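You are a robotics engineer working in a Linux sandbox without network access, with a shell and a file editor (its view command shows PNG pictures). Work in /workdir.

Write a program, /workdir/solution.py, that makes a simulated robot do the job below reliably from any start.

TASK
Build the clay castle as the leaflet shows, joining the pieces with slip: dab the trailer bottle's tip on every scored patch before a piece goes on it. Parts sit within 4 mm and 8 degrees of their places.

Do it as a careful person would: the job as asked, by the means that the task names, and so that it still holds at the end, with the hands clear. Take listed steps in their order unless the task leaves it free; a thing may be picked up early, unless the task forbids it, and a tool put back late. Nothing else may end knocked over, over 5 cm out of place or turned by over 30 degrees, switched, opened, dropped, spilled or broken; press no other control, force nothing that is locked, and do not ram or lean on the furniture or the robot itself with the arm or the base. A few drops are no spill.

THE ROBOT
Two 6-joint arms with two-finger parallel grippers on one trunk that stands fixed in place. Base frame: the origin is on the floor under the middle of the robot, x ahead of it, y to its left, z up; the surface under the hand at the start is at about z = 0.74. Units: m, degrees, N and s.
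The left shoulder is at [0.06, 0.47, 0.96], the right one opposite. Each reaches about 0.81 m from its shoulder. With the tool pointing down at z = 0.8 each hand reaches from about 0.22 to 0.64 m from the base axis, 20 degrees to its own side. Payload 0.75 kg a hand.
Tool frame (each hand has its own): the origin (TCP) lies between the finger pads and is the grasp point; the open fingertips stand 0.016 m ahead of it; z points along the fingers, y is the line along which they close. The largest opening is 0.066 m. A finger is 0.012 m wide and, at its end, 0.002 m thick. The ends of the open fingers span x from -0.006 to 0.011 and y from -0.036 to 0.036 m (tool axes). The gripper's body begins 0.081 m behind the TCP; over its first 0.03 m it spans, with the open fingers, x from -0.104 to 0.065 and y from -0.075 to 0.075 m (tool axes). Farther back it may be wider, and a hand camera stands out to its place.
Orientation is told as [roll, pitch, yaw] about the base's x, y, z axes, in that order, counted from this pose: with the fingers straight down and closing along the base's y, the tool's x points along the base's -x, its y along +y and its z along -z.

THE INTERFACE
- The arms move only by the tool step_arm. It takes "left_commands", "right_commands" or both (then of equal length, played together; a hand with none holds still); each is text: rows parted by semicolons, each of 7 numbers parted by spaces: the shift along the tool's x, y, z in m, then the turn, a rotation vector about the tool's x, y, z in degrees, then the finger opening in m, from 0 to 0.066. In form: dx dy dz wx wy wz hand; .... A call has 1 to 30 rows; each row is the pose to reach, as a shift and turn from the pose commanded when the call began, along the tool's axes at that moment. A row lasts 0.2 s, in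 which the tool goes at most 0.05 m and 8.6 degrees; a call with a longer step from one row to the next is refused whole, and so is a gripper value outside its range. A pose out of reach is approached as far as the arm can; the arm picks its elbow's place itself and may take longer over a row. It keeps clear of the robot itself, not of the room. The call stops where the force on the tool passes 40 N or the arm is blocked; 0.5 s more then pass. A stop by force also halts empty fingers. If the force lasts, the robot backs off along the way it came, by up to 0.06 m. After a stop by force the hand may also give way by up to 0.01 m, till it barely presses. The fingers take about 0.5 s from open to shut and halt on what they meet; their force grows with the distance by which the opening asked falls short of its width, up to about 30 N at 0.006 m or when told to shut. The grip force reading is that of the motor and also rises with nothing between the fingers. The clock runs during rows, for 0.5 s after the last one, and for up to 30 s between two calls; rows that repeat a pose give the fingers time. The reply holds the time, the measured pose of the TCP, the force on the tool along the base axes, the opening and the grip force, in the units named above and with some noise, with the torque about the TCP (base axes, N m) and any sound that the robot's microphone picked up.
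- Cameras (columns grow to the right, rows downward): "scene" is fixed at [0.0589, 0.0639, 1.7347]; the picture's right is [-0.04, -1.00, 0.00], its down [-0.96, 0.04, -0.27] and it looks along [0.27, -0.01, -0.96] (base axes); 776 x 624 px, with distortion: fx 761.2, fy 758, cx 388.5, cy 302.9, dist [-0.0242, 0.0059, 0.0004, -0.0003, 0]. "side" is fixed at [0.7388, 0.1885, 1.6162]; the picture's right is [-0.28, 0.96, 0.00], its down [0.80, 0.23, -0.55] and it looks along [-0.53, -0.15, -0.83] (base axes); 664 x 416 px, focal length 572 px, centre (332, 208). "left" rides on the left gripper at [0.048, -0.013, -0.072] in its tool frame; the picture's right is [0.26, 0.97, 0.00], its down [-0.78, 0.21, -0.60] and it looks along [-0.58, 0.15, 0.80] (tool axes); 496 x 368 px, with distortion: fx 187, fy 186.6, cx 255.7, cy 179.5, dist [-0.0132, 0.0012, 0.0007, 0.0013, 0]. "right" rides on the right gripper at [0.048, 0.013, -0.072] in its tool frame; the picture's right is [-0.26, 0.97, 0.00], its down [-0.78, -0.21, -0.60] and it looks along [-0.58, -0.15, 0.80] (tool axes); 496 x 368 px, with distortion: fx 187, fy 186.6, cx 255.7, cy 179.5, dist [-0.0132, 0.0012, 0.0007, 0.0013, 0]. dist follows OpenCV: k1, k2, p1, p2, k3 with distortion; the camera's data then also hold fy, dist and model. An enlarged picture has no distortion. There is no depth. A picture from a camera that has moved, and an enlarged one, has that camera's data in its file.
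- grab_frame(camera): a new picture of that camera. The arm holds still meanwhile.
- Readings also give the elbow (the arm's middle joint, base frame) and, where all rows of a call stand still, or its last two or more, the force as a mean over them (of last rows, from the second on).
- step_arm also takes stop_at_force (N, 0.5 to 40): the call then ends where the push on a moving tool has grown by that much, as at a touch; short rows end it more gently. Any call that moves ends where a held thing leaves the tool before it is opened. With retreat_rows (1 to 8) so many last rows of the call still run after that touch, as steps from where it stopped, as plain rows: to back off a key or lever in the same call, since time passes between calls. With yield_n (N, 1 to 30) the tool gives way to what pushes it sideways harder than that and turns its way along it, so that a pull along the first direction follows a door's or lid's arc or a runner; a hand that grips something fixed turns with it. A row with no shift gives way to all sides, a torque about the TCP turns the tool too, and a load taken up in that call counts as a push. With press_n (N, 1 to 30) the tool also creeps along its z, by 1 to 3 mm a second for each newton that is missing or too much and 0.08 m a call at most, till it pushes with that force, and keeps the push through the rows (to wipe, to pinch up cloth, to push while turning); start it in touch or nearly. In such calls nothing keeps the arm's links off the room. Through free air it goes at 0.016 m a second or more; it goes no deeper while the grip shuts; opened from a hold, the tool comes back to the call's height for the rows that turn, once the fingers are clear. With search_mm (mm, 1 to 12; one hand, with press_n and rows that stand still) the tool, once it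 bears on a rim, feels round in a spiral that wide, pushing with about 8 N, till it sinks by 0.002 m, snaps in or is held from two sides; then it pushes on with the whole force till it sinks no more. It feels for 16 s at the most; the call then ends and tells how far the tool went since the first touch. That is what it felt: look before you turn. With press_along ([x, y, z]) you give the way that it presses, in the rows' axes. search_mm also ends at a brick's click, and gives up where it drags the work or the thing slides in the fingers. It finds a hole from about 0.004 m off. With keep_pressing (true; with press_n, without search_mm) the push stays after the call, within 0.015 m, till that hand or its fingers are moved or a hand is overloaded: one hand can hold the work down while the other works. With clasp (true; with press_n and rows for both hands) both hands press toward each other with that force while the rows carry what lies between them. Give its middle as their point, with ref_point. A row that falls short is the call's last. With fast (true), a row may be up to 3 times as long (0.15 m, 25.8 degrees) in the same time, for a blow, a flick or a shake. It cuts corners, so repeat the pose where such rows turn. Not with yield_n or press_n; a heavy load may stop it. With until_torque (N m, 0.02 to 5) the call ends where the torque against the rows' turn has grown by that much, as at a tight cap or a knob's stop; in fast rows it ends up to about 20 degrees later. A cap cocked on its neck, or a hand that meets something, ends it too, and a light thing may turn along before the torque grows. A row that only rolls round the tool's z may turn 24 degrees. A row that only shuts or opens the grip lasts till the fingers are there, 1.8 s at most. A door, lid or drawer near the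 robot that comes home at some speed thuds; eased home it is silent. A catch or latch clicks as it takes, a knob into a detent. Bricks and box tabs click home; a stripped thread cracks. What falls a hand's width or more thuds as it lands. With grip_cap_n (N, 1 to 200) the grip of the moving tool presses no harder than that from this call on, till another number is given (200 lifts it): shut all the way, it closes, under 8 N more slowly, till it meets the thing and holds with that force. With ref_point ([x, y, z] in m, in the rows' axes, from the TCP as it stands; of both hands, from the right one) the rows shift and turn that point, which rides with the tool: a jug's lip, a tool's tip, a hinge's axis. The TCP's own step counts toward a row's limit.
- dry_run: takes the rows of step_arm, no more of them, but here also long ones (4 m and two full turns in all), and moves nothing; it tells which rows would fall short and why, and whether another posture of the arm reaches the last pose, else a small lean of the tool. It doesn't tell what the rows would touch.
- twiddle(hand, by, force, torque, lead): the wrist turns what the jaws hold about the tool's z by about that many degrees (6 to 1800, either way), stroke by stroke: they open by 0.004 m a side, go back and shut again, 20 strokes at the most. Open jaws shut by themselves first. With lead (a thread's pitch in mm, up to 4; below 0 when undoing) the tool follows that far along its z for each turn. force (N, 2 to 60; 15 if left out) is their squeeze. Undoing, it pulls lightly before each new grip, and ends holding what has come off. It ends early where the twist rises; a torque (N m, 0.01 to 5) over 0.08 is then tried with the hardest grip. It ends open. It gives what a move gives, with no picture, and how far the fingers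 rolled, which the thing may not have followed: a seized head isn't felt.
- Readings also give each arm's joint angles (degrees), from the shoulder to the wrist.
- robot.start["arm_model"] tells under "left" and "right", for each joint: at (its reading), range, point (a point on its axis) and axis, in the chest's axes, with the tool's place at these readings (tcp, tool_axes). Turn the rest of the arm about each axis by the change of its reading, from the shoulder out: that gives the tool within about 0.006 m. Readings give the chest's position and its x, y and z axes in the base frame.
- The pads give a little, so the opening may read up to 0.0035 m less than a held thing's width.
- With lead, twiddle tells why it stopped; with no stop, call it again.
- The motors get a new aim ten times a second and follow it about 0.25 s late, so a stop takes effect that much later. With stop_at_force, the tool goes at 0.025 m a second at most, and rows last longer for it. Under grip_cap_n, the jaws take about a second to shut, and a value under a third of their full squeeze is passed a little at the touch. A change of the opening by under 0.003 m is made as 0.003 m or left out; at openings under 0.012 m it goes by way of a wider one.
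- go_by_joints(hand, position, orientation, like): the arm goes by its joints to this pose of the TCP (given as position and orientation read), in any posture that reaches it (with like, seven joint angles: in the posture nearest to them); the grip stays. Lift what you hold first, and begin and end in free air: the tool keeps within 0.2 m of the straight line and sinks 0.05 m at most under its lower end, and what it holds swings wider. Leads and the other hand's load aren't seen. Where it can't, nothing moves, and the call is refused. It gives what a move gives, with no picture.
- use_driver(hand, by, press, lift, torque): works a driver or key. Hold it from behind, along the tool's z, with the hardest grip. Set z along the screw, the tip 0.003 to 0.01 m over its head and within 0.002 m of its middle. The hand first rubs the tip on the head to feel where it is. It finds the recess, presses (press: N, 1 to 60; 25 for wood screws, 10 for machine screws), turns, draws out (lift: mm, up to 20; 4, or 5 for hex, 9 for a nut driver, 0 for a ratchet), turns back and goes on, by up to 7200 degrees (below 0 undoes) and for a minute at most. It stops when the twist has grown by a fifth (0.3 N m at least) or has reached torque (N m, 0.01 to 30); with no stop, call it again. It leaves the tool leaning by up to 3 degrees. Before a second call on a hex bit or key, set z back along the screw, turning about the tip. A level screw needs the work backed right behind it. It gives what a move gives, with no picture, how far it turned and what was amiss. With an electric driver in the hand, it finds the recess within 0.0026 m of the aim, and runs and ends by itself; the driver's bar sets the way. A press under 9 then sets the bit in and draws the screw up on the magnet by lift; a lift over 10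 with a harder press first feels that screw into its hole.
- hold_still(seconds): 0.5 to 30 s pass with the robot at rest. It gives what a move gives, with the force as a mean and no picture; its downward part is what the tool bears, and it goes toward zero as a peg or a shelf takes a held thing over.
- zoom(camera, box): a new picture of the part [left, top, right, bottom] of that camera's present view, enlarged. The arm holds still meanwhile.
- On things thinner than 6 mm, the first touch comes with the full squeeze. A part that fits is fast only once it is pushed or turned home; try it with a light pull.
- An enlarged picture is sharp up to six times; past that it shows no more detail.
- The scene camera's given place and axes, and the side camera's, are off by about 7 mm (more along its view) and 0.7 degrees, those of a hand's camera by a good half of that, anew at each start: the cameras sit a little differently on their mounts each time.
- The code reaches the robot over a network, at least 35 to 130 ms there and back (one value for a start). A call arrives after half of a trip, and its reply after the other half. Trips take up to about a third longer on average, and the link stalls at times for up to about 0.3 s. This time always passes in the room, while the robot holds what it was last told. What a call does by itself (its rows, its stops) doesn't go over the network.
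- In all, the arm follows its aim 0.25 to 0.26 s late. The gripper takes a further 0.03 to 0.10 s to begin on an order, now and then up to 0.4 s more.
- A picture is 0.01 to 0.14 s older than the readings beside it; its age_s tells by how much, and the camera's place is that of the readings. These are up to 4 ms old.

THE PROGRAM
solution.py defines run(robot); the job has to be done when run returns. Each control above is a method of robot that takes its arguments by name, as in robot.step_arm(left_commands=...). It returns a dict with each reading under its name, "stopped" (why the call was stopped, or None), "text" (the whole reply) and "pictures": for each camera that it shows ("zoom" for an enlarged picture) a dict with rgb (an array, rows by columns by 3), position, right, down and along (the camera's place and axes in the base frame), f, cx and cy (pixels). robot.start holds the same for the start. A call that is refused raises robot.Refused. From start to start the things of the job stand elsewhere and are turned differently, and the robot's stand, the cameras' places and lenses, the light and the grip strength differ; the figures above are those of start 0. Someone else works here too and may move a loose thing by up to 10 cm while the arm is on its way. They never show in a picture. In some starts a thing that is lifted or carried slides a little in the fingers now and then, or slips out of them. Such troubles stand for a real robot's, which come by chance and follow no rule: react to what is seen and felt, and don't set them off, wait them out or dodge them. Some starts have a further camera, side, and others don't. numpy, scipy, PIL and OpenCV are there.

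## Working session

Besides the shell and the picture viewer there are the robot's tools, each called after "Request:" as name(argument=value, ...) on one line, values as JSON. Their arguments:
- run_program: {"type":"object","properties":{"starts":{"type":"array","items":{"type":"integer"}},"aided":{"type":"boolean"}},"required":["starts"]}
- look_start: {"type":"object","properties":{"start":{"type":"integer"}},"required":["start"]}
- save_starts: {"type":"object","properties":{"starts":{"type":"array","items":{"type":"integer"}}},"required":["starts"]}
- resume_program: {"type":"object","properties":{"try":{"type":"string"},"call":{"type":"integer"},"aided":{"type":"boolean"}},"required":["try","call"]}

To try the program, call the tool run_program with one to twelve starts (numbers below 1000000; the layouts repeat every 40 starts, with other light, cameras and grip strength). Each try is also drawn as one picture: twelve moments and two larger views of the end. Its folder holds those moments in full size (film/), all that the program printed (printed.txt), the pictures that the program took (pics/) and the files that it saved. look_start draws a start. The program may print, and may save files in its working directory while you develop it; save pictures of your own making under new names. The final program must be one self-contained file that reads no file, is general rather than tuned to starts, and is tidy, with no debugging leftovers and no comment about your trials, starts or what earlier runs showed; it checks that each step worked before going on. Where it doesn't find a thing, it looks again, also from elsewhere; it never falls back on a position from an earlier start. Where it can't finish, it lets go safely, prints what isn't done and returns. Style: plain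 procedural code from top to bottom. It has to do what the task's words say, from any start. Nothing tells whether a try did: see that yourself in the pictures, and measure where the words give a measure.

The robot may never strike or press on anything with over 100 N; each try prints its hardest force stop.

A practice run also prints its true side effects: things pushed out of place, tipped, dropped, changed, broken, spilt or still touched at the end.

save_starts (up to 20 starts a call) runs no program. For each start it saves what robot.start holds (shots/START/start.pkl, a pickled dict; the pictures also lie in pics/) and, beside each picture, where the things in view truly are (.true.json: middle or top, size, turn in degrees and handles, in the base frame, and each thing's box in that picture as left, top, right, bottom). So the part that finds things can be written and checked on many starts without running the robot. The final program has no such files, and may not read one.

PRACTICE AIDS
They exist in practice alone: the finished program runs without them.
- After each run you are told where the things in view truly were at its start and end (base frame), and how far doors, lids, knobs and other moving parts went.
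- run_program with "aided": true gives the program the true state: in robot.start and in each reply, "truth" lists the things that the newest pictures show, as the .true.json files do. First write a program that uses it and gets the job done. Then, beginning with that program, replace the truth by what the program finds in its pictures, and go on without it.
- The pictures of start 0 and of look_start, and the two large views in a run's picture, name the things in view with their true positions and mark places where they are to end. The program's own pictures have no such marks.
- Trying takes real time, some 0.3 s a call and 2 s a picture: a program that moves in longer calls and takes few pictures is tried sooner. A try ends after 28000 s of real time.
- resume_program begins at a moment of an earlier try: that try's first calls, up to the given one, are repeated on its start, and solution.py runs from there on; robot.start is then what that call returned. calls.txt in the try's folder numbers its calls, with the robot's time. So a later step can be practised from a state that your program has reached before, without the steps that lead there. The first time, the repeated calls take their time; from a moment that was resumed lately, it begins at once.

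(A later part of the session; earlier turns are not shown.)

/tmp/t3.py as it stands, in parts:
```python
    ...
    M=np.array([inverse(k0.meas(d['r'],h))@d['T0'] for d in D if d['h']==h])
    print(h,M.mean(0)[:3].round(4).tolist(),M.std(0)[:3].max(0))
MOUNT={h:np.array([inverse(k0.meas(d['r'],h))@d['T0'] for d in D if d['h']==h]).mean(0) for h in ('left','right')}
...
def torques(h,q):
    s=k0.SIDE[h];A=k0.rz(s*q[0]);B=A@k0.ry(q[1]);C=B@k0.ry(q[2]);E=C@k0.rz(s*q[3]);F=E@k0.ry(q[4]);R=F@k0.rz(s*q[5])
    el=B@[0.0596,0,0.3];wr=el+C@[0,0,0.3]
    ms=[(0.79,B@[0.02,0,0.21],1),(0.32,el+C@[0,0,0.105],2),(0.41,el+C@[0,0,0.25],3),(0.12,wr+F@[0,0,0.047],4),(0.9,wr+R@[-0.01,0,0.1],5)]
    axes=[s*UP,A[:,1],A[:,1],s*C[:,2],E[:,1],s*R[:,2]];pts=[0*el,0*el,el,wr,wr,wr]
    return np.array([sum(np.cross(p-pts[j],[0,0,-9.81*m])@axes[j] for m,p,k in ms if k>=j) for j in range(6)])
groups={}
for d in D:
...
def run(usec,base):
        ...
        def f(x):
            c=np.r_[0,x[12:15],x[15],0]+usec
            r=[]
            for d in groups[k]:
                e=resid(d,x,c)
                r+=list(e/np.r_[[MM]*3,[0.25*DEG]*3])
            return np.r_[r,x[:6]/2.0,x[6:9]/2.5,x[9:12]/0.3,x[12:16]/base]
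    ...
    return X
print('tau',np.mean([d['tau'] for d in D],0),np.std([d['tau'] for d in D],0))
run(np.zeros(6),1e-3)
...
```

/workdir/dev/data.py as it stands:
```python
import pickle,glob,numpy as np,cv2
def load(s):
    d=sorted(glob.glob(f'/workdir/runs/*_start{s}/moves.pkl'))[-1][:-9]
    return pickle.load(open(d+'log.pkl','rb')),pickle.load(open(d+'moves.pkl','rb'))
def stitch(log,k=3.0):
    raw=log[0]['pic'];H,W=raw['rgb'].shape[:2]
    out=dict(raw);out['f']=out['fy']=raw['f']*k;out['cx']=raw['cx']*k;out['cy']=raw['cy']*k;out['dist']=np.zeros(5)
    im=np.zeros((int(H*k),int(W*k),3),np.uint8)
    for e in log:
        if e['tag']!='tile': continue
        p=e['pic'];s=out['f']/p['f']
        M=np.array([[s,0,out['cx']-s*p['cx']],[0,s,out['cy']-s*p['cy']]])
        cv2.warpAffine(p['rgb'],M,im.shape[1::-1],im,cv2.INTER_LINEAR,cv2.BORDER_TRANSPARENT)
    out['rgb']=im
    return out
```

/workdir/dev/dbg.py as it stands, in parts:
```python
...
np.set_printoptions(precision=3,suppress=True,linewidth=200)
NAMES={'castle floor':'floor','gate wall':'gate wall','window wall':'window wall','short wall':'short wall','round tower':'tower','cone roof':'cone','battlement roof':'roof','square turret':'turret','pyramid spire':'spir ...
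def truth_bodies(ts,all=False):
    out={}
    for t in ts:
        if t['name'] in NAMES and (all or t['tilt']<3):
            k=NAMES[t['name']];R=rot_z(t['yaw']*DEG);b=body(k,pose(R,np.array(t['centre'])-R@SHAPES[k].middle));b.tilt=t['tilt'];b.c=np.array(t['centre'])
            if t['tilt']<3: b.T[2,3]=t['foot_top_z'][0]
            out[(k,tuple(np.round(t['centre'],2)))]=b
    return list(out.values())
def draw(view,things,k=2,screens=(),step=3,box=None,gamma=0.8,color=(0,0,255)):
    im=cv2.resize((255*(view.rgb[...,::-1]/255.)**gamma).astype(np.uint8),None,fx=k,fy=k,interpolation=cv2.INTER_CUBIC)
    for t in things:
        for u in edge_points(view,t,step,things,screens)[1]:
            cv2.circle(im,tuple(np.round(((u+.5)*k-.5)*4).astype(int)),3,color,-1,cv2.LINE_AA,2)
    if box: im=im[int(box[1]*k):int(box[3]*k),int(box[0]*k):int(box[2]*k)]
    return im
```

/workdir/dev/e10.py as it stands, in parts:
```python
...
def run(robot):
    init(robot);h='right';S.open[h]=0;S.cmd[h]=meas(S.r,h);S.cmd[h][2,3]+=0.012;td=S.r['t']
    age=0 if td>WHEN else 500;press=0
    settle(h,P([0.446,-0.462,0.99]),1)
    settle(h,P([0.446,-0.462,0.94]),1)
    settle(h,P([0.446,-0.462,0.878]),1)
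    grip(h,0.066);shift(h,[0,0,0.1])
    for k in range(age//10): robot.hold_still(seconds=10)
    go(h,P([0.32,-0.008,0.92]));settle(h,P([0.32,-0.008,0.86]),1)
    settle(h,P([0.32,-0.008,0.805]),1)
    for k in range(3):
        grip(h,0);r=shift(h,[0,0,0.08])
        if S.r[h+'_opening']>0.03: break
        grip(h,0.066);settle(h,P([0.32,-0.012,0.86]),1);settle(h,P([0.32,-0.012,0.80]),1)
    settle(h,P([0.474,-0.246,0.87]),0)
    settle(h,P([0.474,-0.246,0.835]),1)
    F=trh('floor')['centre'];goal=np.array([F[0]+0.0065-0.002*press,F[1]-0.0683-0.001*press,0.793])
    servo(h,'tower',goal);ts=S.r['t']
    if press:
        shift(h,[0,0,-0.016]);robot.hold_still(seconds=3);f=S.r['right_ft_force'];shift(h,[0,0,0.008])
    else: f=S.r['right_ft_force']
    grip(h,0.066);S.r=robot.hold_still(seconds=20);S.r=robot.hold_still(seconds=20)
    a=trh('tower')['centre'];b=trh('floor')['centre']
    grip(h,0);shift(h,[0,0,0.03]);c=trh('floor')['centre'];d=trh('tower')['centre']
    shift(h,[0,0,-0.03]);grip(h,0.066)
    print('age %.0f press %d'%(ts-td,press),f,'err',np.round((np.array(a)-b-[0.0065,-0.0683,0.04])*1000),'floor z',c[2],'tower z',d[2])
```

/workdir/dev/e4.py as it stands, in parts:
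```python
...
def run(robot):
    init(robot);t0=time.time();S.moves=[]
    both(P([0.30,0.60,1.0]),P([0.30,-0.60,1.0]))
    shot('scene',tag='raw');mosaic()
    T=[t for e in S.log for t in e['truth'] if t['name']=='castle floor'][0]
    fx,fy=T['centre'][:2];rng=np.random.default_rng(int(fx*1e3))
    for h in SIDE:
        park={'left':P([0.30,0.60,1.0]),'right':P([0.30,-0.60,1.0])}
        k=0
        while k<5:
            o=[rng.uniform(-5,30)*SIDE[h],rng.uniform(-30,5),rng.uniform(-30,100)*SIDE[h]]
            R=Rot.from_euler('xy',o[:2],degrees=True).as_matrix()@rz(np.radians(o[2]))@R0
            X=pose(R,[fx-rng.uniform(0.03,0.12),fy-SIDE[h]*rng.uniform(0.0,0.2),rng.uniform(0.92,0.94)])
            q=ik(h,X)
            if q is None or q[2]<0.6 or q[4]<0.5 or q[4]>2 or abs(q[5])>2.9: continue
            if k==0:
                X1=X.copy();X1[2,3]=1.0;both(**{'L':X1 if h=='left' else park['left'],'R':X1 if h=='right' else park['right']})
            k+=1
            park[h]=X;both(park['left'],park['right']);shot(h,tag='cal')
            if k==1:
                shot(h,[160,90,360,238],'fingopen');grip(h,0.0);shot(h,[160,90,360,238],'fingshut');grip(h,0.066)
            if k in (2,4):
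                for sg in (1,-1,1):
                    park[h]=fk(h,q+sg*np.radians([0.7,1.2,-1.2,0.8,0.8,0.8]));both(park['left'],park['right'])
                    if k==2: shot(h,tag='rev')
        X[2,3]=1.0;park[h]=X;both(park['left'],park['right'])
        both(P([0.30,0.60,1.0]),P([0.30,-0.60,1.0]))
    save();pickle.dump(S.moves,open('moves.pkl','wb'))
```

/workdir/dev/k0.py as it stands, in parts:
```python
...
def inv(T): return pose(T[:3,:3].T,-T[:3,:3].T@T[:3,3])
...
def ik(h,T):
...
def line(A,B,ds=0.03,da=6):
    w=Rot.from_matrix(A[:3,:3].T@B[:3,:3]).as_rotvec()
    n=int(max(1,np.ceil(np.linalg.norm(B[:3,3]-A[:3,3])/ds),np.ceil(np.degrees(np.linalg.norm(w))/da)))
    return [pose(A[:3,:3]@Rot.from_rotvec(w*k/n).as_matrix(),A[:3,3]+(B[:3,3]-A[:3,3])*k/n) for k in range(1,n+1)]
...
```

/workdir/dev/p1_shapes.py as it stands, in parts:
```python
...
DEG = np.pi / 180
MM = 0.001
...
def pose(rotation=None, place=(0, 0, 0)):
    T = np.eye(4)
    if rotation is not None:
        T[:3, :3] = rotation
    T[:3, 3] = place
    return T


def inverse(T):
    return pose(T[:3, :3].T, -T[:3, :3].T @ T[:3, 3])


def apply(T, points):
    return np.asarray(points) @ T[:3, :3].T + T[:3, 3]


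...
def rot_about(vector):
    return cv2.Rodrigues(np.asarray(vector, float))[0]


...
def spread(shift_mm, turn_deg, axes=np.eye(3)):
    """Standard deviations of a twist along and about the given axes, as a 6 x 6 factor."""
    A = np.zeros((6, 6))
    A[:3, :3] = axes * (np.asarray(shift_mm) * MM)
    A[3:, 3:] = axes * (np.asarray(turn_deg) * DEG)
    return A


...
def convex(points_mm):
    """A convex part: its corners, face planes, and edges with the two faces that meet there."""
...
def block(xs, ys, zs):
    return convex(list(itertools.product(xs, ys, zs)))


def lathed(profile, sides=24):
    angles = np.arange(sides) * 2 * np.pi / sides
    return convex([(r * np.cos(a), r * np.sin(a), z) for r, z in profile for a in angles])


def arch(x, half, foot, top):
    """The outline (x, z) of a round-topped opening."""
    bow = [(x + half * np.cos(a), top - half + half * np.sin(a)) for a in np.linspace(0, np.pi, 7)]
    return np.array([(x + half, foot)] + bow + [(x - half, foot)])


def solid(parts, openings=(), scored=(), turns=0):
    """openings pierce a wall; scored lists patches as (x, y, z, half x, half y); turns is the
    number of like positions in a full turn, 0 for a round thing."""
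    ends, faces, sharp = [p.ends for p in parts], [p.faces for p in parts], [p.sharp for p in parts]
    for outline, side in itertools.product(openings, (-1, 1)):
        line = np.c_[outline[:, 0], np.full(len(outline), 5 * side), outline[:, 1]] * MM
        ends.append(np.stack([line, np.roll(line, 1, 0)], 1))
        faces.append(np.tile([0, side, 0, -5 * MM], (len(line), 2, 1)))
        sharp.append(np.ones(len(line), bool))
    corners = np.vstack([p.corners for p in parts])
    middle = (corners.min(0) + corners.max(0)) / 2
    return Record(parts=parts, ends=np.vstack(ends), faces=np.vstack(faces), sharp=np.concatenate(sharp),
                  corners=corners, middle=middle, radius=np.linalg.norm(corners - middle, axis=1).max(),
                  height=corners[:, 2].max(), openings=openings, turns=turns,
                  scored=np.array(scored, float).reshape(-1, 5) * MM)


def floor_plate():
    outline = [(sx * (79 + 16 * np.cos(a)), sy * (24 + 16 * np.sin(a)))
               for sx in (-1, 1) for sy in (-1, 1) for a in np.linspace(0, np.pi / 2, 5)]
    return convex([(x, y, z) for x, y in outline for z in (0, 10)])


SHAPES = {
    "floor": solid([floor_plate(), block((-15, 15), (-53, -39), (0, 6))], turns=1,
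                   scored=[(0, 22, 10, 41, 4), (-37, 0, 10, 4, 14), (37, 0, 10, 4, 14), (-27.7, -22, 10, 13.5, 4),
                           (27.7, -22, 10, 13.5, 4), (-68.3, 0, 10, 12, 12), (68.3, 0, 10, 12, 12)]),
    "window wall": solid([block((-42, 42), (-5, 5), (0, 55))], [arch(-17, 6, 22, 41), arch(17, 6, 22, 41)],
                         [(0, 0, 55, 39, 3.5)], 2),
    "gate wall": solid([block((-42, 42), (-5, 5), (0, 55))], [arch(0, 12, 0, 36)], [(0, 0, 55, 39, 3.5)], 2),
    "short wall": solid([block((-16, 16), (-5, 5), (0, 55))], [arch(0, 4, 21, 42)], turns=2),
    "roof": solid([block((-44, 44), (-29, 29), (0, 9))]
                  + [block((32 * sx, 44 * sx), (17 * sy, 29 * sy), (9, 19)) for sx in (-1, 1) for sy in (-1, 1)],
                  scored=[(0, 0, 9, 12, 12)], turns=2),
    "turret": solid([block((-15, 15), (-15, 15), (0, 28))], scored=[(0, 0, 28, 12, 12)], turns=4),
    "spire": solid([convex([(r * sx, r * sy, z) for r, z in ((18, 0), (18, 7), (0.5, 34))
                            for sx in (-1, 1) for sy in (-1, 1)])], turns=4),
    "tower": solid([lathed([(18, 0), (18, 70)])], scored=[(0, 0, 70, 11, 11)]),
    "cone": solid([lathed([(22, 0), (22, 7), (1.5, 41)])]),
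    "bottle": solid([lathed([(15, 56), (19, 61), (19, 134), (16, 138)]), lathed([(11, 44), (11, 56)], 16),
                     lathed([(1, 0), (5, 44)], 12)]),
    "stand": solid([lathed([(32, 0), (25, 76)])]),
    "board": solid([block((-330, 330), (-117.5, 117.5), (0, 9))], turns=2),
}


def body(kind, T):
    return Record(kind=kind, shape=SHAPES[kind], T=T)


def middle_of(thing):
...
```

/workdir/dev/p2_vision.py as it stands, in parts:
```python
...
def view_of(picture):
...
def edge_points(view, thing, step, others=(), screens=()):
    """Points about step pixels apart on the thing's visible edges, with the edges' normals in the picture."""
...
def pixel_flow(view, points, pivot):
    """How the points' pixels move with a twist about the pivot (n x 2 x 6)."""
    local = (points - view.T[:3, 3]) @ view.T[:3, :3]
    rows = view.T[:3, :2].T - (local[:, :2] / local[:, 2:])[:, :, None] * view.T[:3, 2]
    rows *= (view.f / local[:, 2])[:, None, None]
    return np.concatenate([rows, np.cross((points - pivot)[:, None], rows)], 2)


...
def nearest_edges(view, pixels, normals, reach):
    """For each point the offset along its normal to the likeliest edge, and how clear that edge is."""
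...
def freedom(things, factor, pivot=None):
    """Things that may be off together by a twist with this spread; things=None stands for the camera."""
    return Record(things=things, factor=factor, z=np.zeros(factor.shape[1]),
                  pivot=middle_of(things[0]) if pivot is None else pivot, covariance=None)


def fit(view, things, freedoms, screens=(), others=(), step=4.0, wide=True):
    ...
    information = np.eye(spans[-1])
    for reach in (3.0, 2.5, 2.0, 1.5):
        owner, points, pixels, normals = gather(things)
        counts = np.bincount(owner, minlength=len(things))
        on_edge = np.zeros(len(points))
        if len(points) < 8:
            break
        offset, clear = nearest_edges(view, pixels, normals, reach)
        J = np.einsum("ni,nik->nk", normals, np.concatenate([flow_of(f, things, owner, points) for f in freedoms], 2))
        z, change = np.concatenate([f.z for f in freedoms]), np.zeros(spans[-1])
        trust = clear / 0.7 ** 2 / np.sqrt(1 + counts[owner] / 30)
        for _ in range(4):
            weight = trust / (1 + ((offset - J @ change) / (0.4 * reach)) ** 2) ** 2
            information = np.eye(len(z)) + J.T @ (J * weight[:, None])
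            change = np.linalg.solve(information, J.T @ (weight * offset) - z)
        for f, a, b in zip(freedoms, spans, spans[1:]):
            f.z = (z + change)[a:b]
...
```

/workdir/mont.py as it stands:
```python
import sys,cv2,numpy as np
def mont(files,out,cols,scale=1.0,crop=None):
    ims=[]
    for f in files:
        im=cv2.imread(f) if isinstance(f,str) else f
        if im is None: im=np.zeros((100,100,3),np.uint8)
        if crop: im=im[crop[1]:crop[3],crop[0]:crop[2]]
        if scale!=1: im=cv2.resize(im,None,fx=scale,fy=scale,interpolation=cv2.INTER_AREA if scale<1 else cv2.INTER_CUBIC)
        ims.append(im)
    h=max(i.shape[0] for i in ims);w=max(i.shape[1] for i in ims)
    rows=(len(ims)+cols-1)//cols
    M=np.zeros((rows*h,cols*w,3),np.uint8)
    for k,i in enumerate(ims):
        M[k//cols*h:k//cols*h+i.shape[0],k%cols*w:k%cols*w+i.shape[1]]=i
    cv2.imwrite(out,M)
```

View /tmp/a.png

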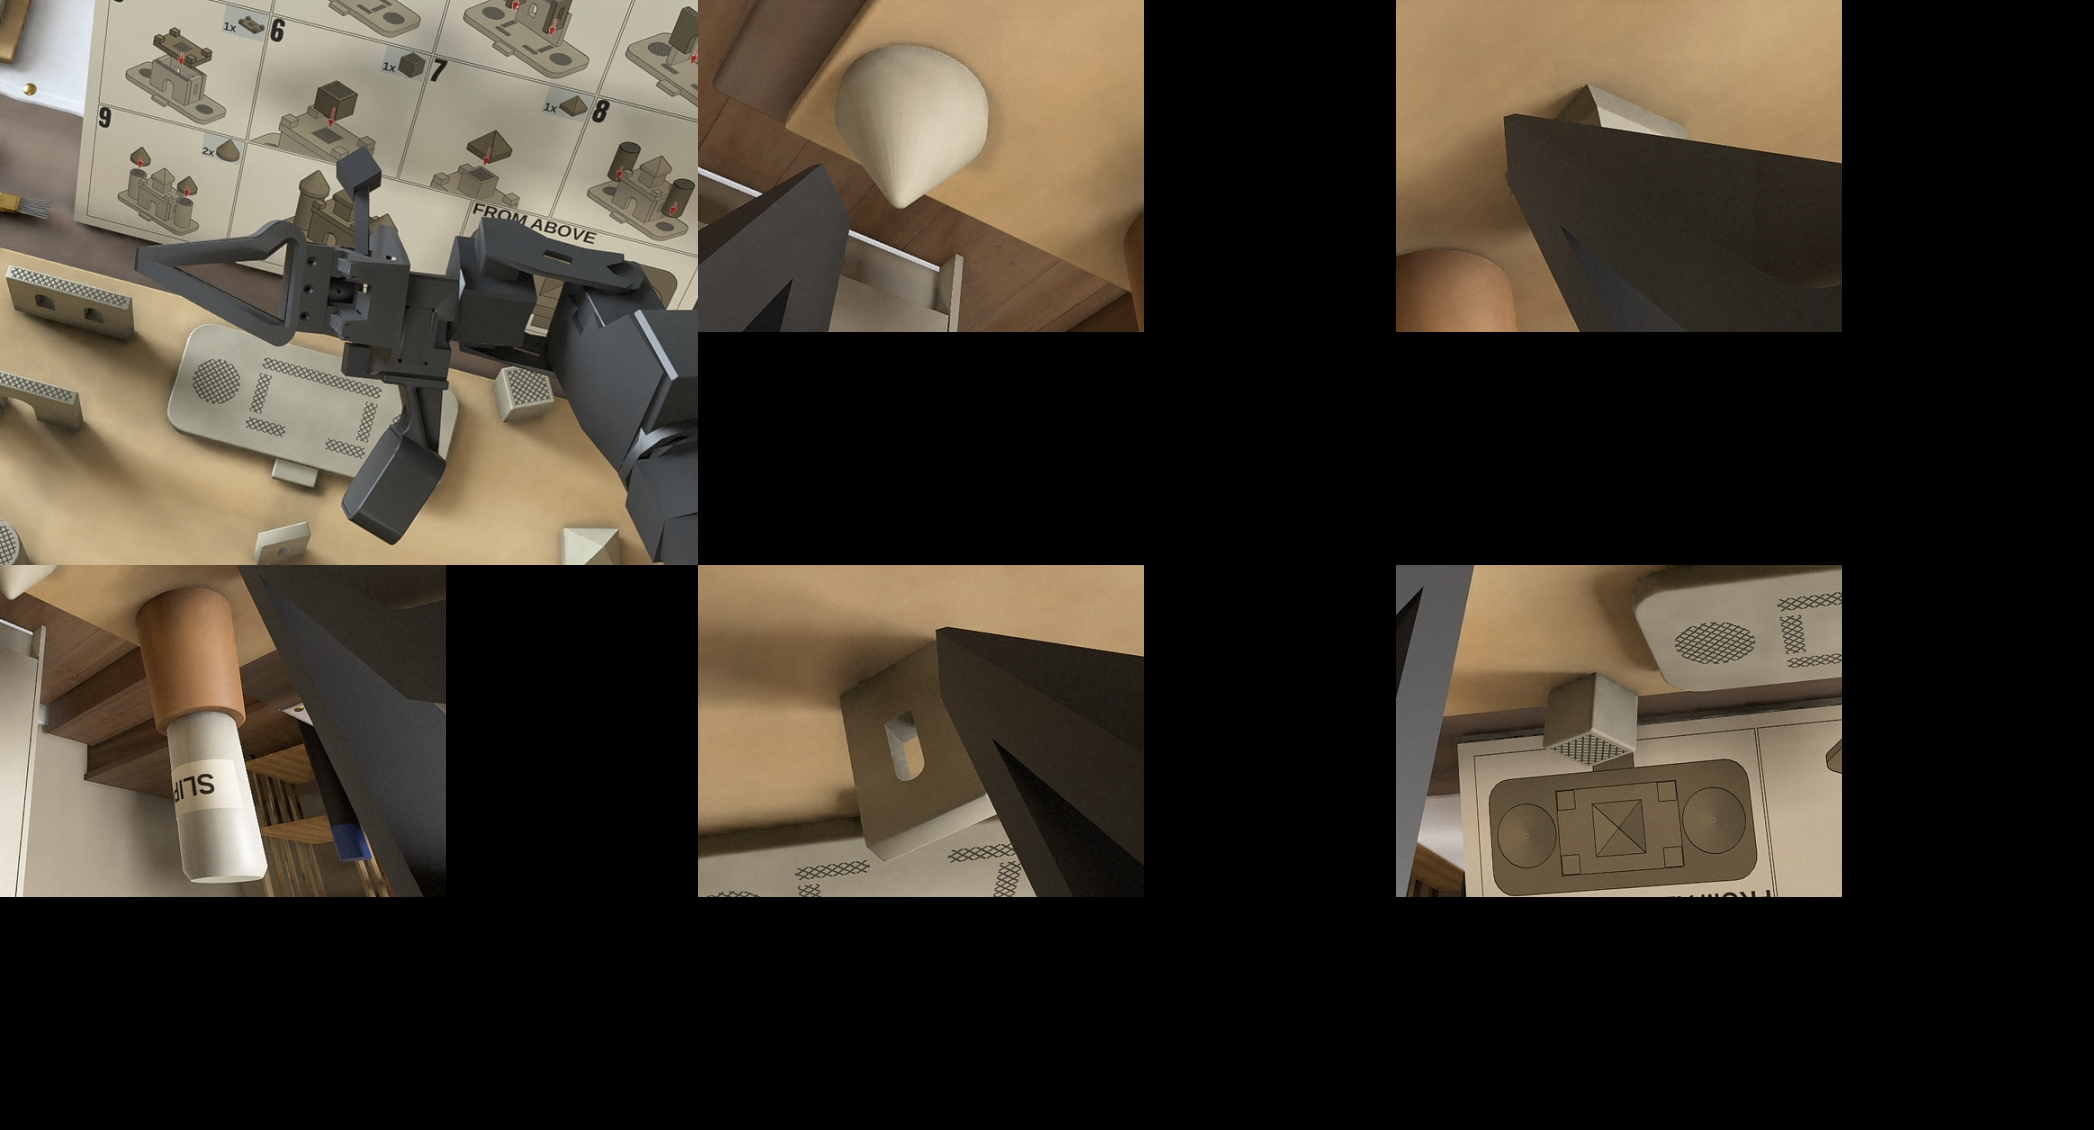

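```bash
cd /workdir; cat > dev/refine.py <<'EOF'
exec(open('/workdir/dev/dbg.py').read())
P=dict(fl=95,fw=40,fr=16,fh=10,sx=15,sy=53,sh=6,wl=42,wt=5,wh=55,wx=17,ww=6,w0=22,w1=41,gw=12,g1=36,sl=16,kw=4,k0=21,k1=42,
 rl=44,rw=29,rh=9,b0=32,b1=44,c0=17,c1=29,bh=19,tw=15,th=28,pw=18,pr=7,pt=0.5,ph=34,tr=18,toh=70,cr=22,crim=7,ct=1.5,ch=41,
 br=19,bt=16,b2=134,b3=138,s0=32,s1=25,s2=76,s3=10,s4=31,bx=330,by=117.5,bz=9)
if os.path.exists('/tmp/P.json'): P.update(json.load(open('/tmp/P.json')))
def shapes(P,only=None):
    globals().update({'_'+k:v for k,v in P.items()})
    def fp():
        o=[(sx*(_fl-_fr+_fr*np.cos(a)),sy*(_fw-_fr+_fr*np.sin(a))) for sx in(-1,1) for sy in(-1,1) for a in np.linspace(0,np.pi/2,5)]
        return convex([(x,y,z) for x,y in o for z in (0,_fh)])
    def wall(l,ops):
        s=solid([block((-l,l),(-_wt,_wt),(0,_wh))],ops);return s
    F={'floor':lambda:solid([fp(),block((-_sx,_sx),(-_sy,-38),(0,_sh))]),
     'window wall':lambda:wall(_wl,[arch(-_wx,_ww,_w0,_w1),arch(_wx,_ww,_w0,_w1)]),'gate wall':lambda:wall(_wl,[arch(0,_gw,0,_g1)]),
     'short wall':lambda:wall(_sl,[arch(0,_kw,_k0,_k1)]),
     'roof':lambda:solid([block((-_rl,_rl),(-_rw,_rw),(0,_rh))]+[block((_b0*a,_b1*a),(_c0*b,_c1*b),(_rh,_bh)) for a in(-1,1) for b in(-1,1)]),
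     'turret':lambda:solid([block((-_tw,_tw),(-_tw,_tw),(0,_th))]),
     'spire':lambda:solid([convex([(r*a,r*b,z) for r,z in((_pw,0),(_pw,_pr),(_pt,_ph)) for a in(-1,1) for b in(-1,1)])]),
     'tower':lambda:solid([lathed([(_tr,0),(_tr,_toh)])]),'cone':lambda:solid([lathed([(_cr,0),(_cr,_crim),(_ct,_ch)])]),
     'bottle':lambda:solid([lathed([(15,56),(_br,61),(_br,_b2),(_bt,_b3)])]),
     'stand':lambda:solid([lathed([(_s0,0),(_s1,_s2)])]),'board':lambda:solid([block((-_bx,_bx),(-_by,_by),(0,_bz))])}
    return {k:f() for k,f in F.items()}
def nearest(pts,ends):
    d=ends[:,1]-ends[:,0];t=np.clip(((pts[:,None]-ends[:,0])*d).sum(2)/(d*d).sum(1),0,1)
    c=ends[:,0]+t[...,None]*d;i=((c-pts[:,None])**2).sum(2).argmin(1);return c[np.arange(len(pts)),i]
def views():
    C=pickle.load(open('/workdir/dev/cams.pkl','rb'))
    for s in (0,2,6,8,11,12,16,20,22,24,27,28):
        log,mv=load(s);allt={}
        for e in log:
            for t in e['truth'] or []: allt[t['name'],tuple(np.round(t['centre'],2))]=t
        for e in log:
            if e['tag']=='tile': yield e,allt.values(),None
            if e['tag'] in('fingopen','cal'):
                c=[c for c in C if c['s']==s and c['h']==e['cam'] and np.abs(c['T0'][:3,3]-e['pic']['position']).max()<0.0015]
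                if c and c[0]['m']>0.68: yield e,allt.values(),c[0]['T']
    L=pickle.load(open('runs/011_start3/log.pkl','rb'))
if __name__=='__main__':
  keys=list(P);cache={}
  for it in range(2):
    S0=shapes(P);SP=[shapes({**P,k:P[k]+0.3}) for k in keys]
    dep=[[kind for kind in S0 if S0[kind].ends.shape!=sp[kind].ends.shape or np.abs(S0[kind].ends-sp[kind].ends).max()>1e-9] for sp in SP]
    H=np.zeros((len(keys),)*2);g=np.zeros(len(keys));ms=[]
    for n,(e,ts,T) in enumerate(views()):
        B=truth_bodies(ts)
        for b in B: b.shape=S0[b.kind]
        v=view_of(e['pic'])
        if n in cache: v.T=cache[n]
        elif T is not None: v.T=T
        else: fit(v,B,[freedom(None,spread([7]*3,[.6]*3),pivot=v.T[:3,3].copy())],step=5)
        B=[b for b in B if len(edge_points(v,b,4,B)[0])>10]
        if len(B)<3: continue
        fs=[freedom(None,spread([4]*3,[.5]*3),pivot=v.T[:3,3].copy())]+[freedom([b],spread([.5,.5,.1],[.05,.05,.5])) for b in B]
        m=fit(v,B,fs,step=3,wide=False);cache[n]=v.T;ms.append(m)
        if m<0.45: continue
        rows=[];res=[];wt=[]
        for i,b in enumerate(B):
            pts,px,nm=edge_points(v,b,3,B)
            if len(pts)<5: continue
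            off,cl=nearest_edges(v,px,nm,2.5);fl=np.einsum('ni,nik->nk',nm,pixel_flow(v,pts,fs[0].pivot))
            J=np.zeros((len(pts),len(keys)+6*len(fs)));loc=apply(inverse(b.T),pts)
            for j in range(len(keys)):
                if b.kind in dep[j]: J[:,j]=(fl[:,:3]*((nearest(loc,SP[j][b.kind].ends)-loc)@b.T[:3,:3].T)).sum(1)/0.3
            o=len(keys);J[:,o:o+6]=-fl@fs[0].factor
            J[:,o+6*(i+1):o+6*(i+2)]=np.einsum('ni,nik->nk',nm,pixel_flow(v,pts,fs[i+1].pivot))@fs[i+1].factor
            rows.append(J);res.append(off);wt.append(cl/(1+(off/1.5)**2)**2)
        J=np.vstack(rows);r=np.concatenate(res);w=np.concatenate(wt);o=len(keys)
        A=J.T@(J*w[:,None]);bb=J.T@(w*r);A[o:,o:]+=np.eye(len(A)-o);bb[o:]-=np.concatenate([f.z for f in fs])
        K=A[:o,o:]@np.linalg.inv(A[o:,o:]);H+=A[:o,:o]-K@A[o:,:o];g+=bb[:o]-K@bb[o:]
    Cv=np.linalg.inv(H+np.eye(len(keys))*0.5);d=Cv@g
    for k,x in zip(keys,d): P[k]=float(P[k]+1.3*x)
    print('match',np.mean(ms),' '.join('%s=%.1f(%+.1f,%.2f)'%(k,P[k],x,s) for k,x,s in zip(keys,d,np.sqrt(np.diag(Cv))) ) if it else '')
    json.dump(P,open('/tmp/P.json','w'))
EOF
rm -f /tmp/P.json; time python3 dev/refine.py >/dev/null; python3 dev/refine.py
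```

```text
match 0.84164906 
match 0.84446144 fl=94.6(+0.0,0.02) fw=39.7(-0.0,0.01) fr=15.6(-0.0,0.04) fh=9.0(-0.0,0.03) sx=14.6(+0.0,0.02) sy=52.5(-0.0,0.02) sh=5.0(-0.0,0.06) wl=41.6(-0.0,0.02) wt=4.8(+0.0,0.01) wh=54.7(-0.0,0.04) wx=17.0(+0.0,0.03) ww=6.4(-0.0,0.03) w0=19.9(-0.0,0.08) w1=41.7(-0.0,0.07) gw=12.0(-0.0,0.04) g1=35.9(-0.0,0.09) sl=15.7(-0.0,0.01) kw=3.9(+0.0,0.03) k0=19.4(-0.0,0.12) k1=41.3(-0.0,0.12) rl=43.7(+0.0,0.01) rw=28.8(+0.0,0.01) rh=8.6(+0.0,0.04) b0=31.0(-0.1,0.02) b1=43.3(-0.0,0.02) c0=15.8(-0.1,0.01) c1=28.3(-0.0,0.02) bh=18.0(-0.1,0.04) tw=14.6(-0.0,0.01) th=27.7(+0.0,0.10) pw=18.0(-0.0,0.02) pr=9.9(+0.1,0.11) pt=0.8(-0.0,0.05) ph=33.7(-0.0,0.13) tr=17.9(+0.0,0.01) toh=69.0(-0.1,0.06) cr=22.1(-0.0,0.01) crim=9.2(+0.1,0.09) ct=1.0(-0.5,0.19) ch=39.5(+0.7,0.36) br=19.2(-0.0,0.01) bt=16.1(-0.0,0.01) b2=133.2(-0.1,0.08) b3=137.5(-0.0,0.05) s0=32.2(-0.0,0.02) s1=24.6(-0.0,0.02) s2=76.2(-0.0,0.06) s3=10.0(+0.0,1.41) s4=31.0(+0.0,1.41) bx=330.0(-0.0,0.07) by=117.4(-0.0,0.03) bz=7.5(-0.0,0.05)
real	0m47.313s
user	1m31.318s
sys	0m1.231s
```

```bash
cd /workdir; python3 - <<'EOF'
s=open('dev/p1_shapes.py').read()
a=s.index("def floor_plate");b=s.index("def body(")
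s=s[:a]+'''def floor_plate():
    outline = [(sx * (79 + 15.6 * np.cos(a)), sy * (24.1 + 15.6 * np.sin(a)))
               for sx in (-1, 1) for sy in (-1, 1) for a in np.linspace(0, np.pi / 2, 5)]
    return convex([(x, y, z) for x, y in outline for z in (0, 9.2)])


def wall(half_length):
    return [block((-half_length, half_length), (-4.8, 4.8), (0, 54.8))]


SHAPES = {
    "floor": solid([floor_plate(), block((-14.6, 14.6), (-52.5, -39), (0, 5))], turns=1,
                   scored=[(0, 22, 10, 41, 4), (-37, 0, 10, 4, 14), (37, 0, 10, 4, 14), (-27.7, -22, 10, 13.5, 4),
                           (27.7, -22, 10, 13.5, 4), (-68.3, 0, 10, 12, 12), (68.3, 0, 10, 12, 12)]),
    "window wall": solid(wall(41.7), [arch(-17, 6.4, 20, 41.8), arch(17, 6.4, 20, 41.8)], [(0, 0, 55, 39, 3.5)], 2),
    "gate wall": solid(wall(41.7), [arch(0, 12, 0, 36)], [(0, 0, 55, 39, 3.5)], 2),
    "short wall": solid(wall(15.7), [arch(0, 3.9, 19.5, 41.4)], turns=2),
    "roof": solid([block((-43.7, 43.7), (-28.8, 28.8), (0, 8.7))]
                  + [block((31 * sx, 43.4 * sx), (15.8 * sy, 28.4 * sy), (8.7, 18.3))
                     for sx in (-1, 1) for sy in (-1, 1)], scored=[(0, 0, 9, 12, 12)], turns=2),
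    "turret": solid([block((-14.7, 14.7), (-14.7, 14.7), (0, 27.8))], scored=[(0, 0, 28, 12, 12)], turns=4),
    "spire": solid([convex([(r * sx, r * sy, z) for r, z in ((18, 0), (18, 10), (0.6, 34))
                            for sx in (-1, 1) for sy in (-1, 1)])], turns=4),
    "tower": solid([lathed([(17.9, 0), (17.9, 69.5)])], scored=[(0, 0, 70, 11, 11)]),
    "cone": solid([lathed([(22.1, 0), (22.1, 9.4), (1.2, 40.6)])]),
    "bottle": solid([lathed([(15, 56), (19.2, 61), (19.2, 133.4), (16.1, 137.7)]), lathed([(11, 44), (11, 56)], 16),
                     lathed([(1, 0), (5, 44)], 12)]),
    "stand": solid([lathed([(32.2, 0), (24.6, 76.2)])]),
    "board": solid([block((-330, 330), (-117.4, 117.4), (0, 8))], turns=2),
}


'''+s[b:]
s=s.replace("np.full(len(outline), 5 * side)","np.full(len(outline), 4.8 * side)").replace("[0, side, 0, -5 * MM]","[0, side, 0, -4.8 * MM]")
open('dev/p1_shapes.py','w').write(s)
EOF
cat > /tmp/t6.py <<'EOF'
exec(open('/tmp/t3.py').read().split("print('tau'")[0])
exec(open('/workdir/dev/refine.py').read().split("def nearest")[1].split("def views")[0].join(['def nearest','']))
import io,contextlib
X=run(np.zeros(6),1e-3);MT={k:MOUNT[k[1]]@pose(rot_about(x[9:12]*DEG),x[6:9]*MM) for k,x in zip(groups,X)}
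V=[]
for s in (0,2,6,8,11,12,16,20,22,24,27,28):
    for e in load(s)[0]:
        if e['tag'] in('fingopen','fingshut'):
            v=view_of(e['pic']);v.T=MT[s,e['cam']].copy();V.append((s,e['cam'],e['r'][e['cam']+'_opening']/2,v))
P=dict(xa=-6,xb=6,ya=0,yb=2,zt=16,xc=-20,xd=18,yc=3,yd=22)
def fing(P,s): return solid([convex([(x,s*y,P['zt']) for x in (P['xa'],P['xb']) for y in (P['ya'],P['yb'])]+[(x,s*y,-28) for x in (P['xc'],P['xd']) for y in (P['yc'],P['yd'])])])
keys=list(P);Z={}
for it in range(12):
    S0={s:fing(P,s) for s in (-1,1)};SP=[{s:fing({**P,k:P[k]+.3},s) for s in(-1,1)} for k in keys];o=len(keys)
    H=np.zeros((o,o));g=np.zeros(o);ms=[];ims=[]
    for s,h,gap,v in V:
        if gap<0.01: continue
        B=[Record(kind='f',shape=S0[k],T=pose(None,(0,k*gap,0)),k=k) for k in (-1,1)]
        v.T=MT[s,h].copy();f=freedom(None,spread([2.5]*3,[.3]*3),pivot=v.T[:3,3].copy())
        ms.append(fit(v,B,[f],step=3));Z[s,h]=f.z[:3]*2.5
        if s in (0,22,8): ims.append(draw(v,B,1,gamma=.5,step=5))
        rows=[];res=[];wt=[]
        for b in B:
            pts,px,nm=edge_points(v,b,3,B);off,cl=nearest_edges(v,px,nm,8 if it<6 else 2.5);fl=np.einsum('ni,nik->nk',nm,pixel_flow(v,pts,f.pivot));loc=pts-b.T[:3,3]
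            rows.append(np.c_[np.array([(fl[:,:3]*(nearest(loc,sp[b.k].ends)-loc)).sum(1)/.3 for sp in SP]).T,-fl@f.factor]);res.append(off);wt.append(cl/(1+(off/(5 if it<6 else 1.5))**2)**2)
        J=np.vstack(rows);r=np.concatenate(res);w=np.concatenate(wt)
        A=J.T@(J*w[:,None]);bb=J.T@(w*r);A[o:,o:]+=np.eye(6)*3;bb[o:]-=f.z*3
        K=A[:o,o:]@np.linalg.inv(A[o:,o:]);H+=A[:o,:o]-K@A[o:,:o];g+=bb[:o]-K@bb[o:]
    pr=np.array([1,1,100,1,100,1,1,1,1.]);P0=np.array([-6,6,0,2,16,-20,18,3,22]);d=np.linalg.solve(H+np.diag(pr),g-pr*(np.array(list(P.values()))-P0))
    for k,x in zip(keys,d): P[k]+=x
print(np.round(ms,2),{k:round(float(x),2) for k,x in P.items()});Z=np.array(list(Z.values()));print(Z.mean(0),Z.std(0))
mont(ims,'/tmp/a.png',3,0.8)
EOF
python3 /tmp/t6.py 2>&1 | tail -4
```

```text
 mean [-0.0399 -0.0969  0.1895  0.3738 -0.3014 -0.1327 -0.5371 -1.4674 -0.7095 -0.1127 -0.0495 -0.025   0.     -0.     -0.     -0.    ]
 std [0.9561 0.696  0.879  1.9247 1.831  2.0252 2.2291 2.8836 3.8745 0.2909 0.1878 0.1523 0.     0.     0.     0.    ]
[0.95 0.96 0.99 0.91 0.98 0.83 0.94 0.92 0.96 0.86 0.8  0.96 0.9  0.91 0.87 0.95 0.86 0.95 0.93 0.96 0.99 0.98 0.93 0.93] {'xa': -2.96, 'xb': 6.96, 'ya': -0.51, 'yb': 0.94, 'zt': 17.01, 'xc': -19.11, 'xd': 15.82, 'yc': 3.97, 'yd': 21.53}
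[-2.8355  0.0158  2.5759] [0.9142 0.9906 1.3279]
```

View /tmp/a.png

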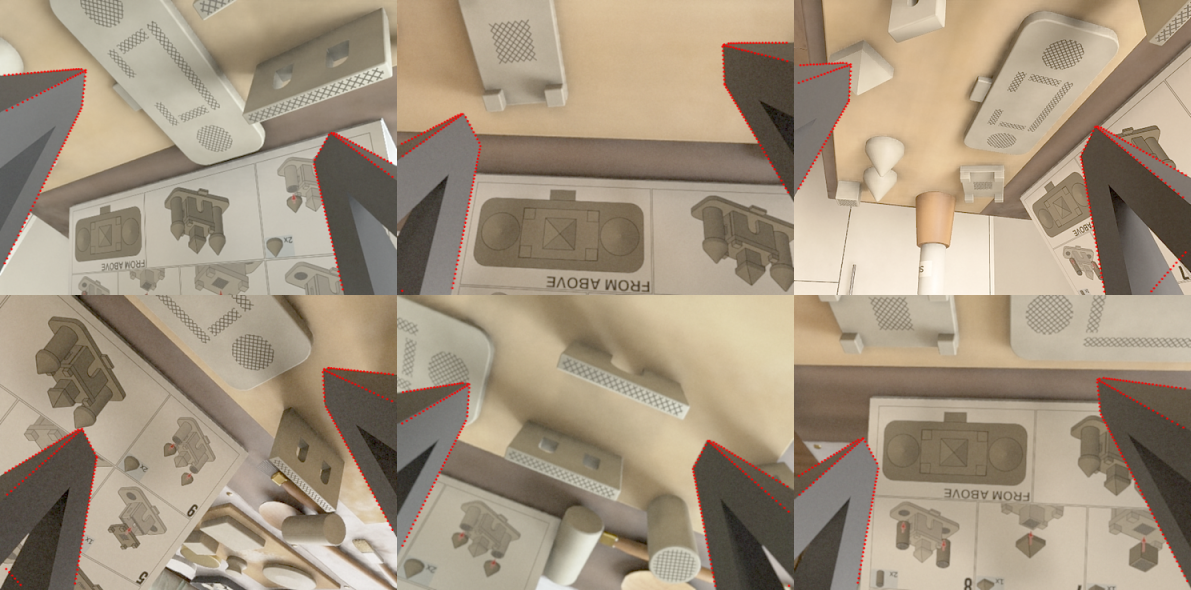

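```bash
cd /workdir; sed -i "s/P=dict(xa=-6,xb=6,ya=0,yb=2,zt=16,xc=-20,xd=18,yc=3,yd=22)/P=dict(xa=-2.4,xb=7.7,ya=0,yb=1.5,zt=16,xc=-18,xd=16.3,yc=4.4,yd=21.5)/; s/pr=np.array(\[1,1,100,1,100,1,1,1,1.\]);P0=np.array(\[-6,6,0,2,16,-20,18,3,22\])/pr=np.array([1,1e6,1e6,1,1e6,1,1,1,1.]);P0=np.array([-2.4,7.7,0,1.5,16,-18,16.3,4.4,21.5])/; s/8 if it<6 else 2.5/3/; s/(5 if it<6 else 1.5)/1.5/" /tmp/t6.py; python3 /tmp/t6.py | tail -2
cat > /tmp/t7.py <<'EOF'
exec(open('/tmp/t3.py').read().split("groups={}")[0].replace("print(h,","(h,"))
rows=[]
for s in (4,9,19,35,0,2,6,8,11,12,16,20,22,24,27,28):
    mv=load(s)[1]
    for h in('left','right'):
        prev=None
        for m in mv:
            qc=k0.ik(h,m[h][0]);qm=k0.ik(h,m[h][1])
            if qc is None or qm is None: prev=None;continue
            if prev is not None and np.abs(qc-prev[0]).max()>1e-4 and np.abs(qc-qm).max()<6*DEG:
                rows.append((s,h,qc,(qm-qc)/DEG,(qm-prev[1])/DEG,(qc-prev[0])/DEG,torques(h,qm)))
            prev=(qc,qm)
dq=np.array([r[3] for r in rows]);mo=np.array([r[4] for r in rows]);mc=np.array([r[5] for r in rows]);tau=np.array([r[6] for r in rows]);G=np.array([r[0]*2+(r[1]=='left') for r in rows])
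pickle.dump((dq,mo,mc,tau,G),open('/tmp/fr.pkl','wb'))
import matplotlib;matplotlib.use('Agg');import matplotlib.pyplot as plt
fig,ax=plt.subplots(2,3,figsize=(13,6))
for j in range(6):
    a=ax.flat[j];big=np.abs(mc[:,j])>5
    for sel,c in(((mo[:,j]>0.05)&big,'r'),((mo[:,j]<-0.05)&big,'b'),((mo[:,j]>0.05)&~big,'orange'),((mo[:,j]<-0.05)&~big,'c')): a.plot(tau[sel,j] if j else G[sel],dq[sel,j],'.',c=c,ms=3)
    a.set_title(str(j));a.grid()
plt.tight_layout();plt.savefig('/tmp/a.png',dpi=90)
EOF
python3 /tmp/t7.py
```

```text
[0.97 0.96 0.98 0.89 0.98 0.8  0.91 0.91 0.95 0.84 0.82 0.95 0.89 0.93 0.96 0.93 0.85 0.92 0.93 0.96 0.99 0.98 0.92 0.94] {'xa': -2.38, 'xb': 7.7, 'ya': -0.0, 'yb': 1.45, 'zt': 16.0, 'xc': -17.36, 'xd': 16.59, 'yc': 3.99, 'yd': 20.87}
[-1.3228  0.0111  0.029 ] [0.9096 1.027  1.3706]Traceback (most recent call last):
  File "/tmp/t7.py", line 15, in <module>
    import matplotlib;matplotlib.use('Agg');import matplotlib.pyplot as plt
    ^^^^^^^^^^^^^^^^^
ModuleNotFoundError: No module named 'matplotlib'
```

```bash
cd /workdir; cat > /tmp/t8.py <<'EOF'
import pickle,numpy as np,cv2
np.set_printoptions(precision=3,suppress=True,linewidth=200)
dq,mo,mc,tau,G=pickle.load(open('/tmp/fr.pkl','rb'))
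ims=[]
for j in range(6):
    im=np.full((280,420,3),255,np.uint8);x=tau[:,j] if j else G.astype(float);y=dq[:,j]
    X=lambda v:int(10+400*(v-x.min())/np.ptp(x));Y=lambda v:int(270-260*(v-y.min())/np.ptp(y))
    for g in np.arange(np.ceil(y.min()*2)/2,y.max(),.5): cv2.line(im,(0,Y(g)),(420,Y(g)),(220,)*3);cv2.putText(im,'%.1f'%g,(0,Y(g)),0,.35,(0,0,0))
    cv2.putText(im,'j%d x %.2f..%.2f'%(j,x.min(),x.max()),(150,12),0,.4,(0,0,0))
    for i in range(len(x)):
        big=abs(mc[i,j])>5
        if abs(mo[i,j])>0.05: cv2.circle(im,(X(x[i]),Y(y[i])),1,{(1,1):(0,0,255),(0,1):(255,0,0),(1,0):(0,170,255),(0,0):(255,220,0)}[int(mo[i,j]>0),int(big)],-1)
    ims.append(im)
    sel=np.abs(mo[:,j])>0.3;sg=np.sign(mo[sel,j]);A=np.c_[np.ones(sel.sum()),tau[sel,j],sg,sg*np.abs(tau[sel,j])]
    c=np.linalg.lstsq(A,y[sel],rcond=None)[0];r=y[sel]-A@c
    per=np.array([np.linalg.lstsq(A[G[sel]==g][:,[0,2]],r[G[sel]==g],rcond=None)[0] for g in np.unique(G[sel])])
    r2=r-(per[np.searchsorted(np.unique(G[sel]),G[sel])]*A[:,[0,2]]).sum(1)
    print(j,c,'rms %.2f'%r.std(),'per start std',per.std(0),'left %.2f'%r2.std())
cv2.imwrite('/tmp/a.png',np.vstack([np.hstack(ims[:3]),np.hstack(ims[3:])]))
EOF
python3 /tmp/t8.py
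```

```text
0 [ 0.04   0.    -0.262  0.   ] rms 0.19 per start std [0.068 0.06 ] left 0.17
1 [-0.432  0.176  0.015 -0.09 ] rms 0.34 per start std [0.204 0.076] left 0.25
2 [ 4.91  -1.117  0.196 -0.155] rms 0.56 per start std [0.323 0.086] left 0.45
3 [ 0.059  1.047 -0.138 -0.438] rms 0.25 per start std [0.094 0.08 ] left 0.22
4 [ 0.354  1.014 -0.115 -0.195] rms 0.44 per start std [0.34  0.075] left 0.28
5 [-0.232  4.583 -0.404  3.068] rms 0.41 per start std [0.179 0.102] left 0.35
```

View /tmp/a.png

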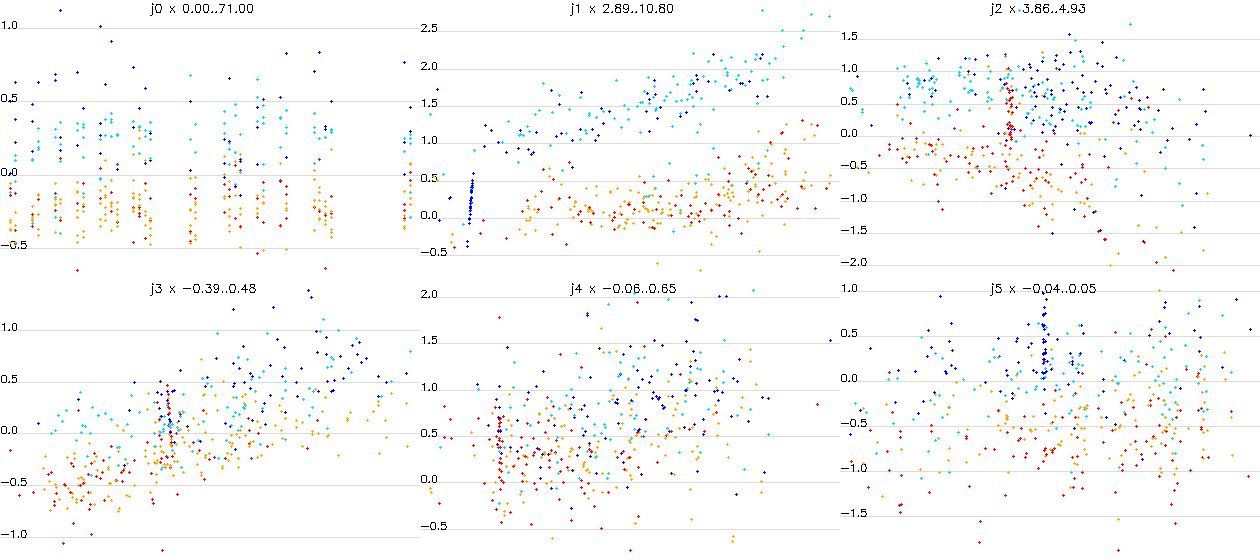

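```bash
cd /workdir
python3 - <<'EOF'
import json,numpy as np
T=json.load(open('truth_all.json'))
R=[]
for s in range(40):
    d={t['name']:t for t in T[str(s)]}
    b=d.get('clay pieces board');l=d.get('castle leaflet');f=d.get('castle floor')
    if b and l: R.append(np.r_[np.array(l['centre'])-b['centre'],l['yaw']-b['yaw'],b['yaw'],b['size'],l['size']])
R=np.array(R);np.set_printoptions(precision=3,suppress=True,linewidth=200);print(len(R),R.min(0),R.max(0),sep='\n')
print([ (s,t['centre'][:2],t['yaw']) for s in range(40) for t in T[str(s)] if t['name']=='castle floor' and abs(t['yaw']+90)>3])
print(sorted({t['name'] for s in T for t in T[s]}))
EOF
```

```text
10
[  0.243  -0.047   0.129  -1.    -91.      0.66    0.235   0.009   0.42    0.193   0.265]
[  0.258  -0.005   0.129   1.    -89.      0.66    0.235   0.009   0.42    0.193   0.265]
[(0, [0.365, 0.042], 0.0), (5, [0.438, -0.103], 88.0), (9, [0.538, 0.031], -76.0), (16, [0.397, -0.168], 93.0), (20, [0.445, -0.156], 92.0), (25, [0.493, -0.026], 100.0), (32, [0.514, -0.026], -176.0)]
['battlement roof', 'castle floor', 'castle leaflet', 'clay pieces board', 'cone roof', 'gate wall', 'large clay slab', 'pyramid spire', 'round tower', 'short wall', 'slip brush', 'slip trailer bottle', 'square turret', 'trailer stand', 'window wall', 'wire scoring tool', 'wooden spoon']
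```

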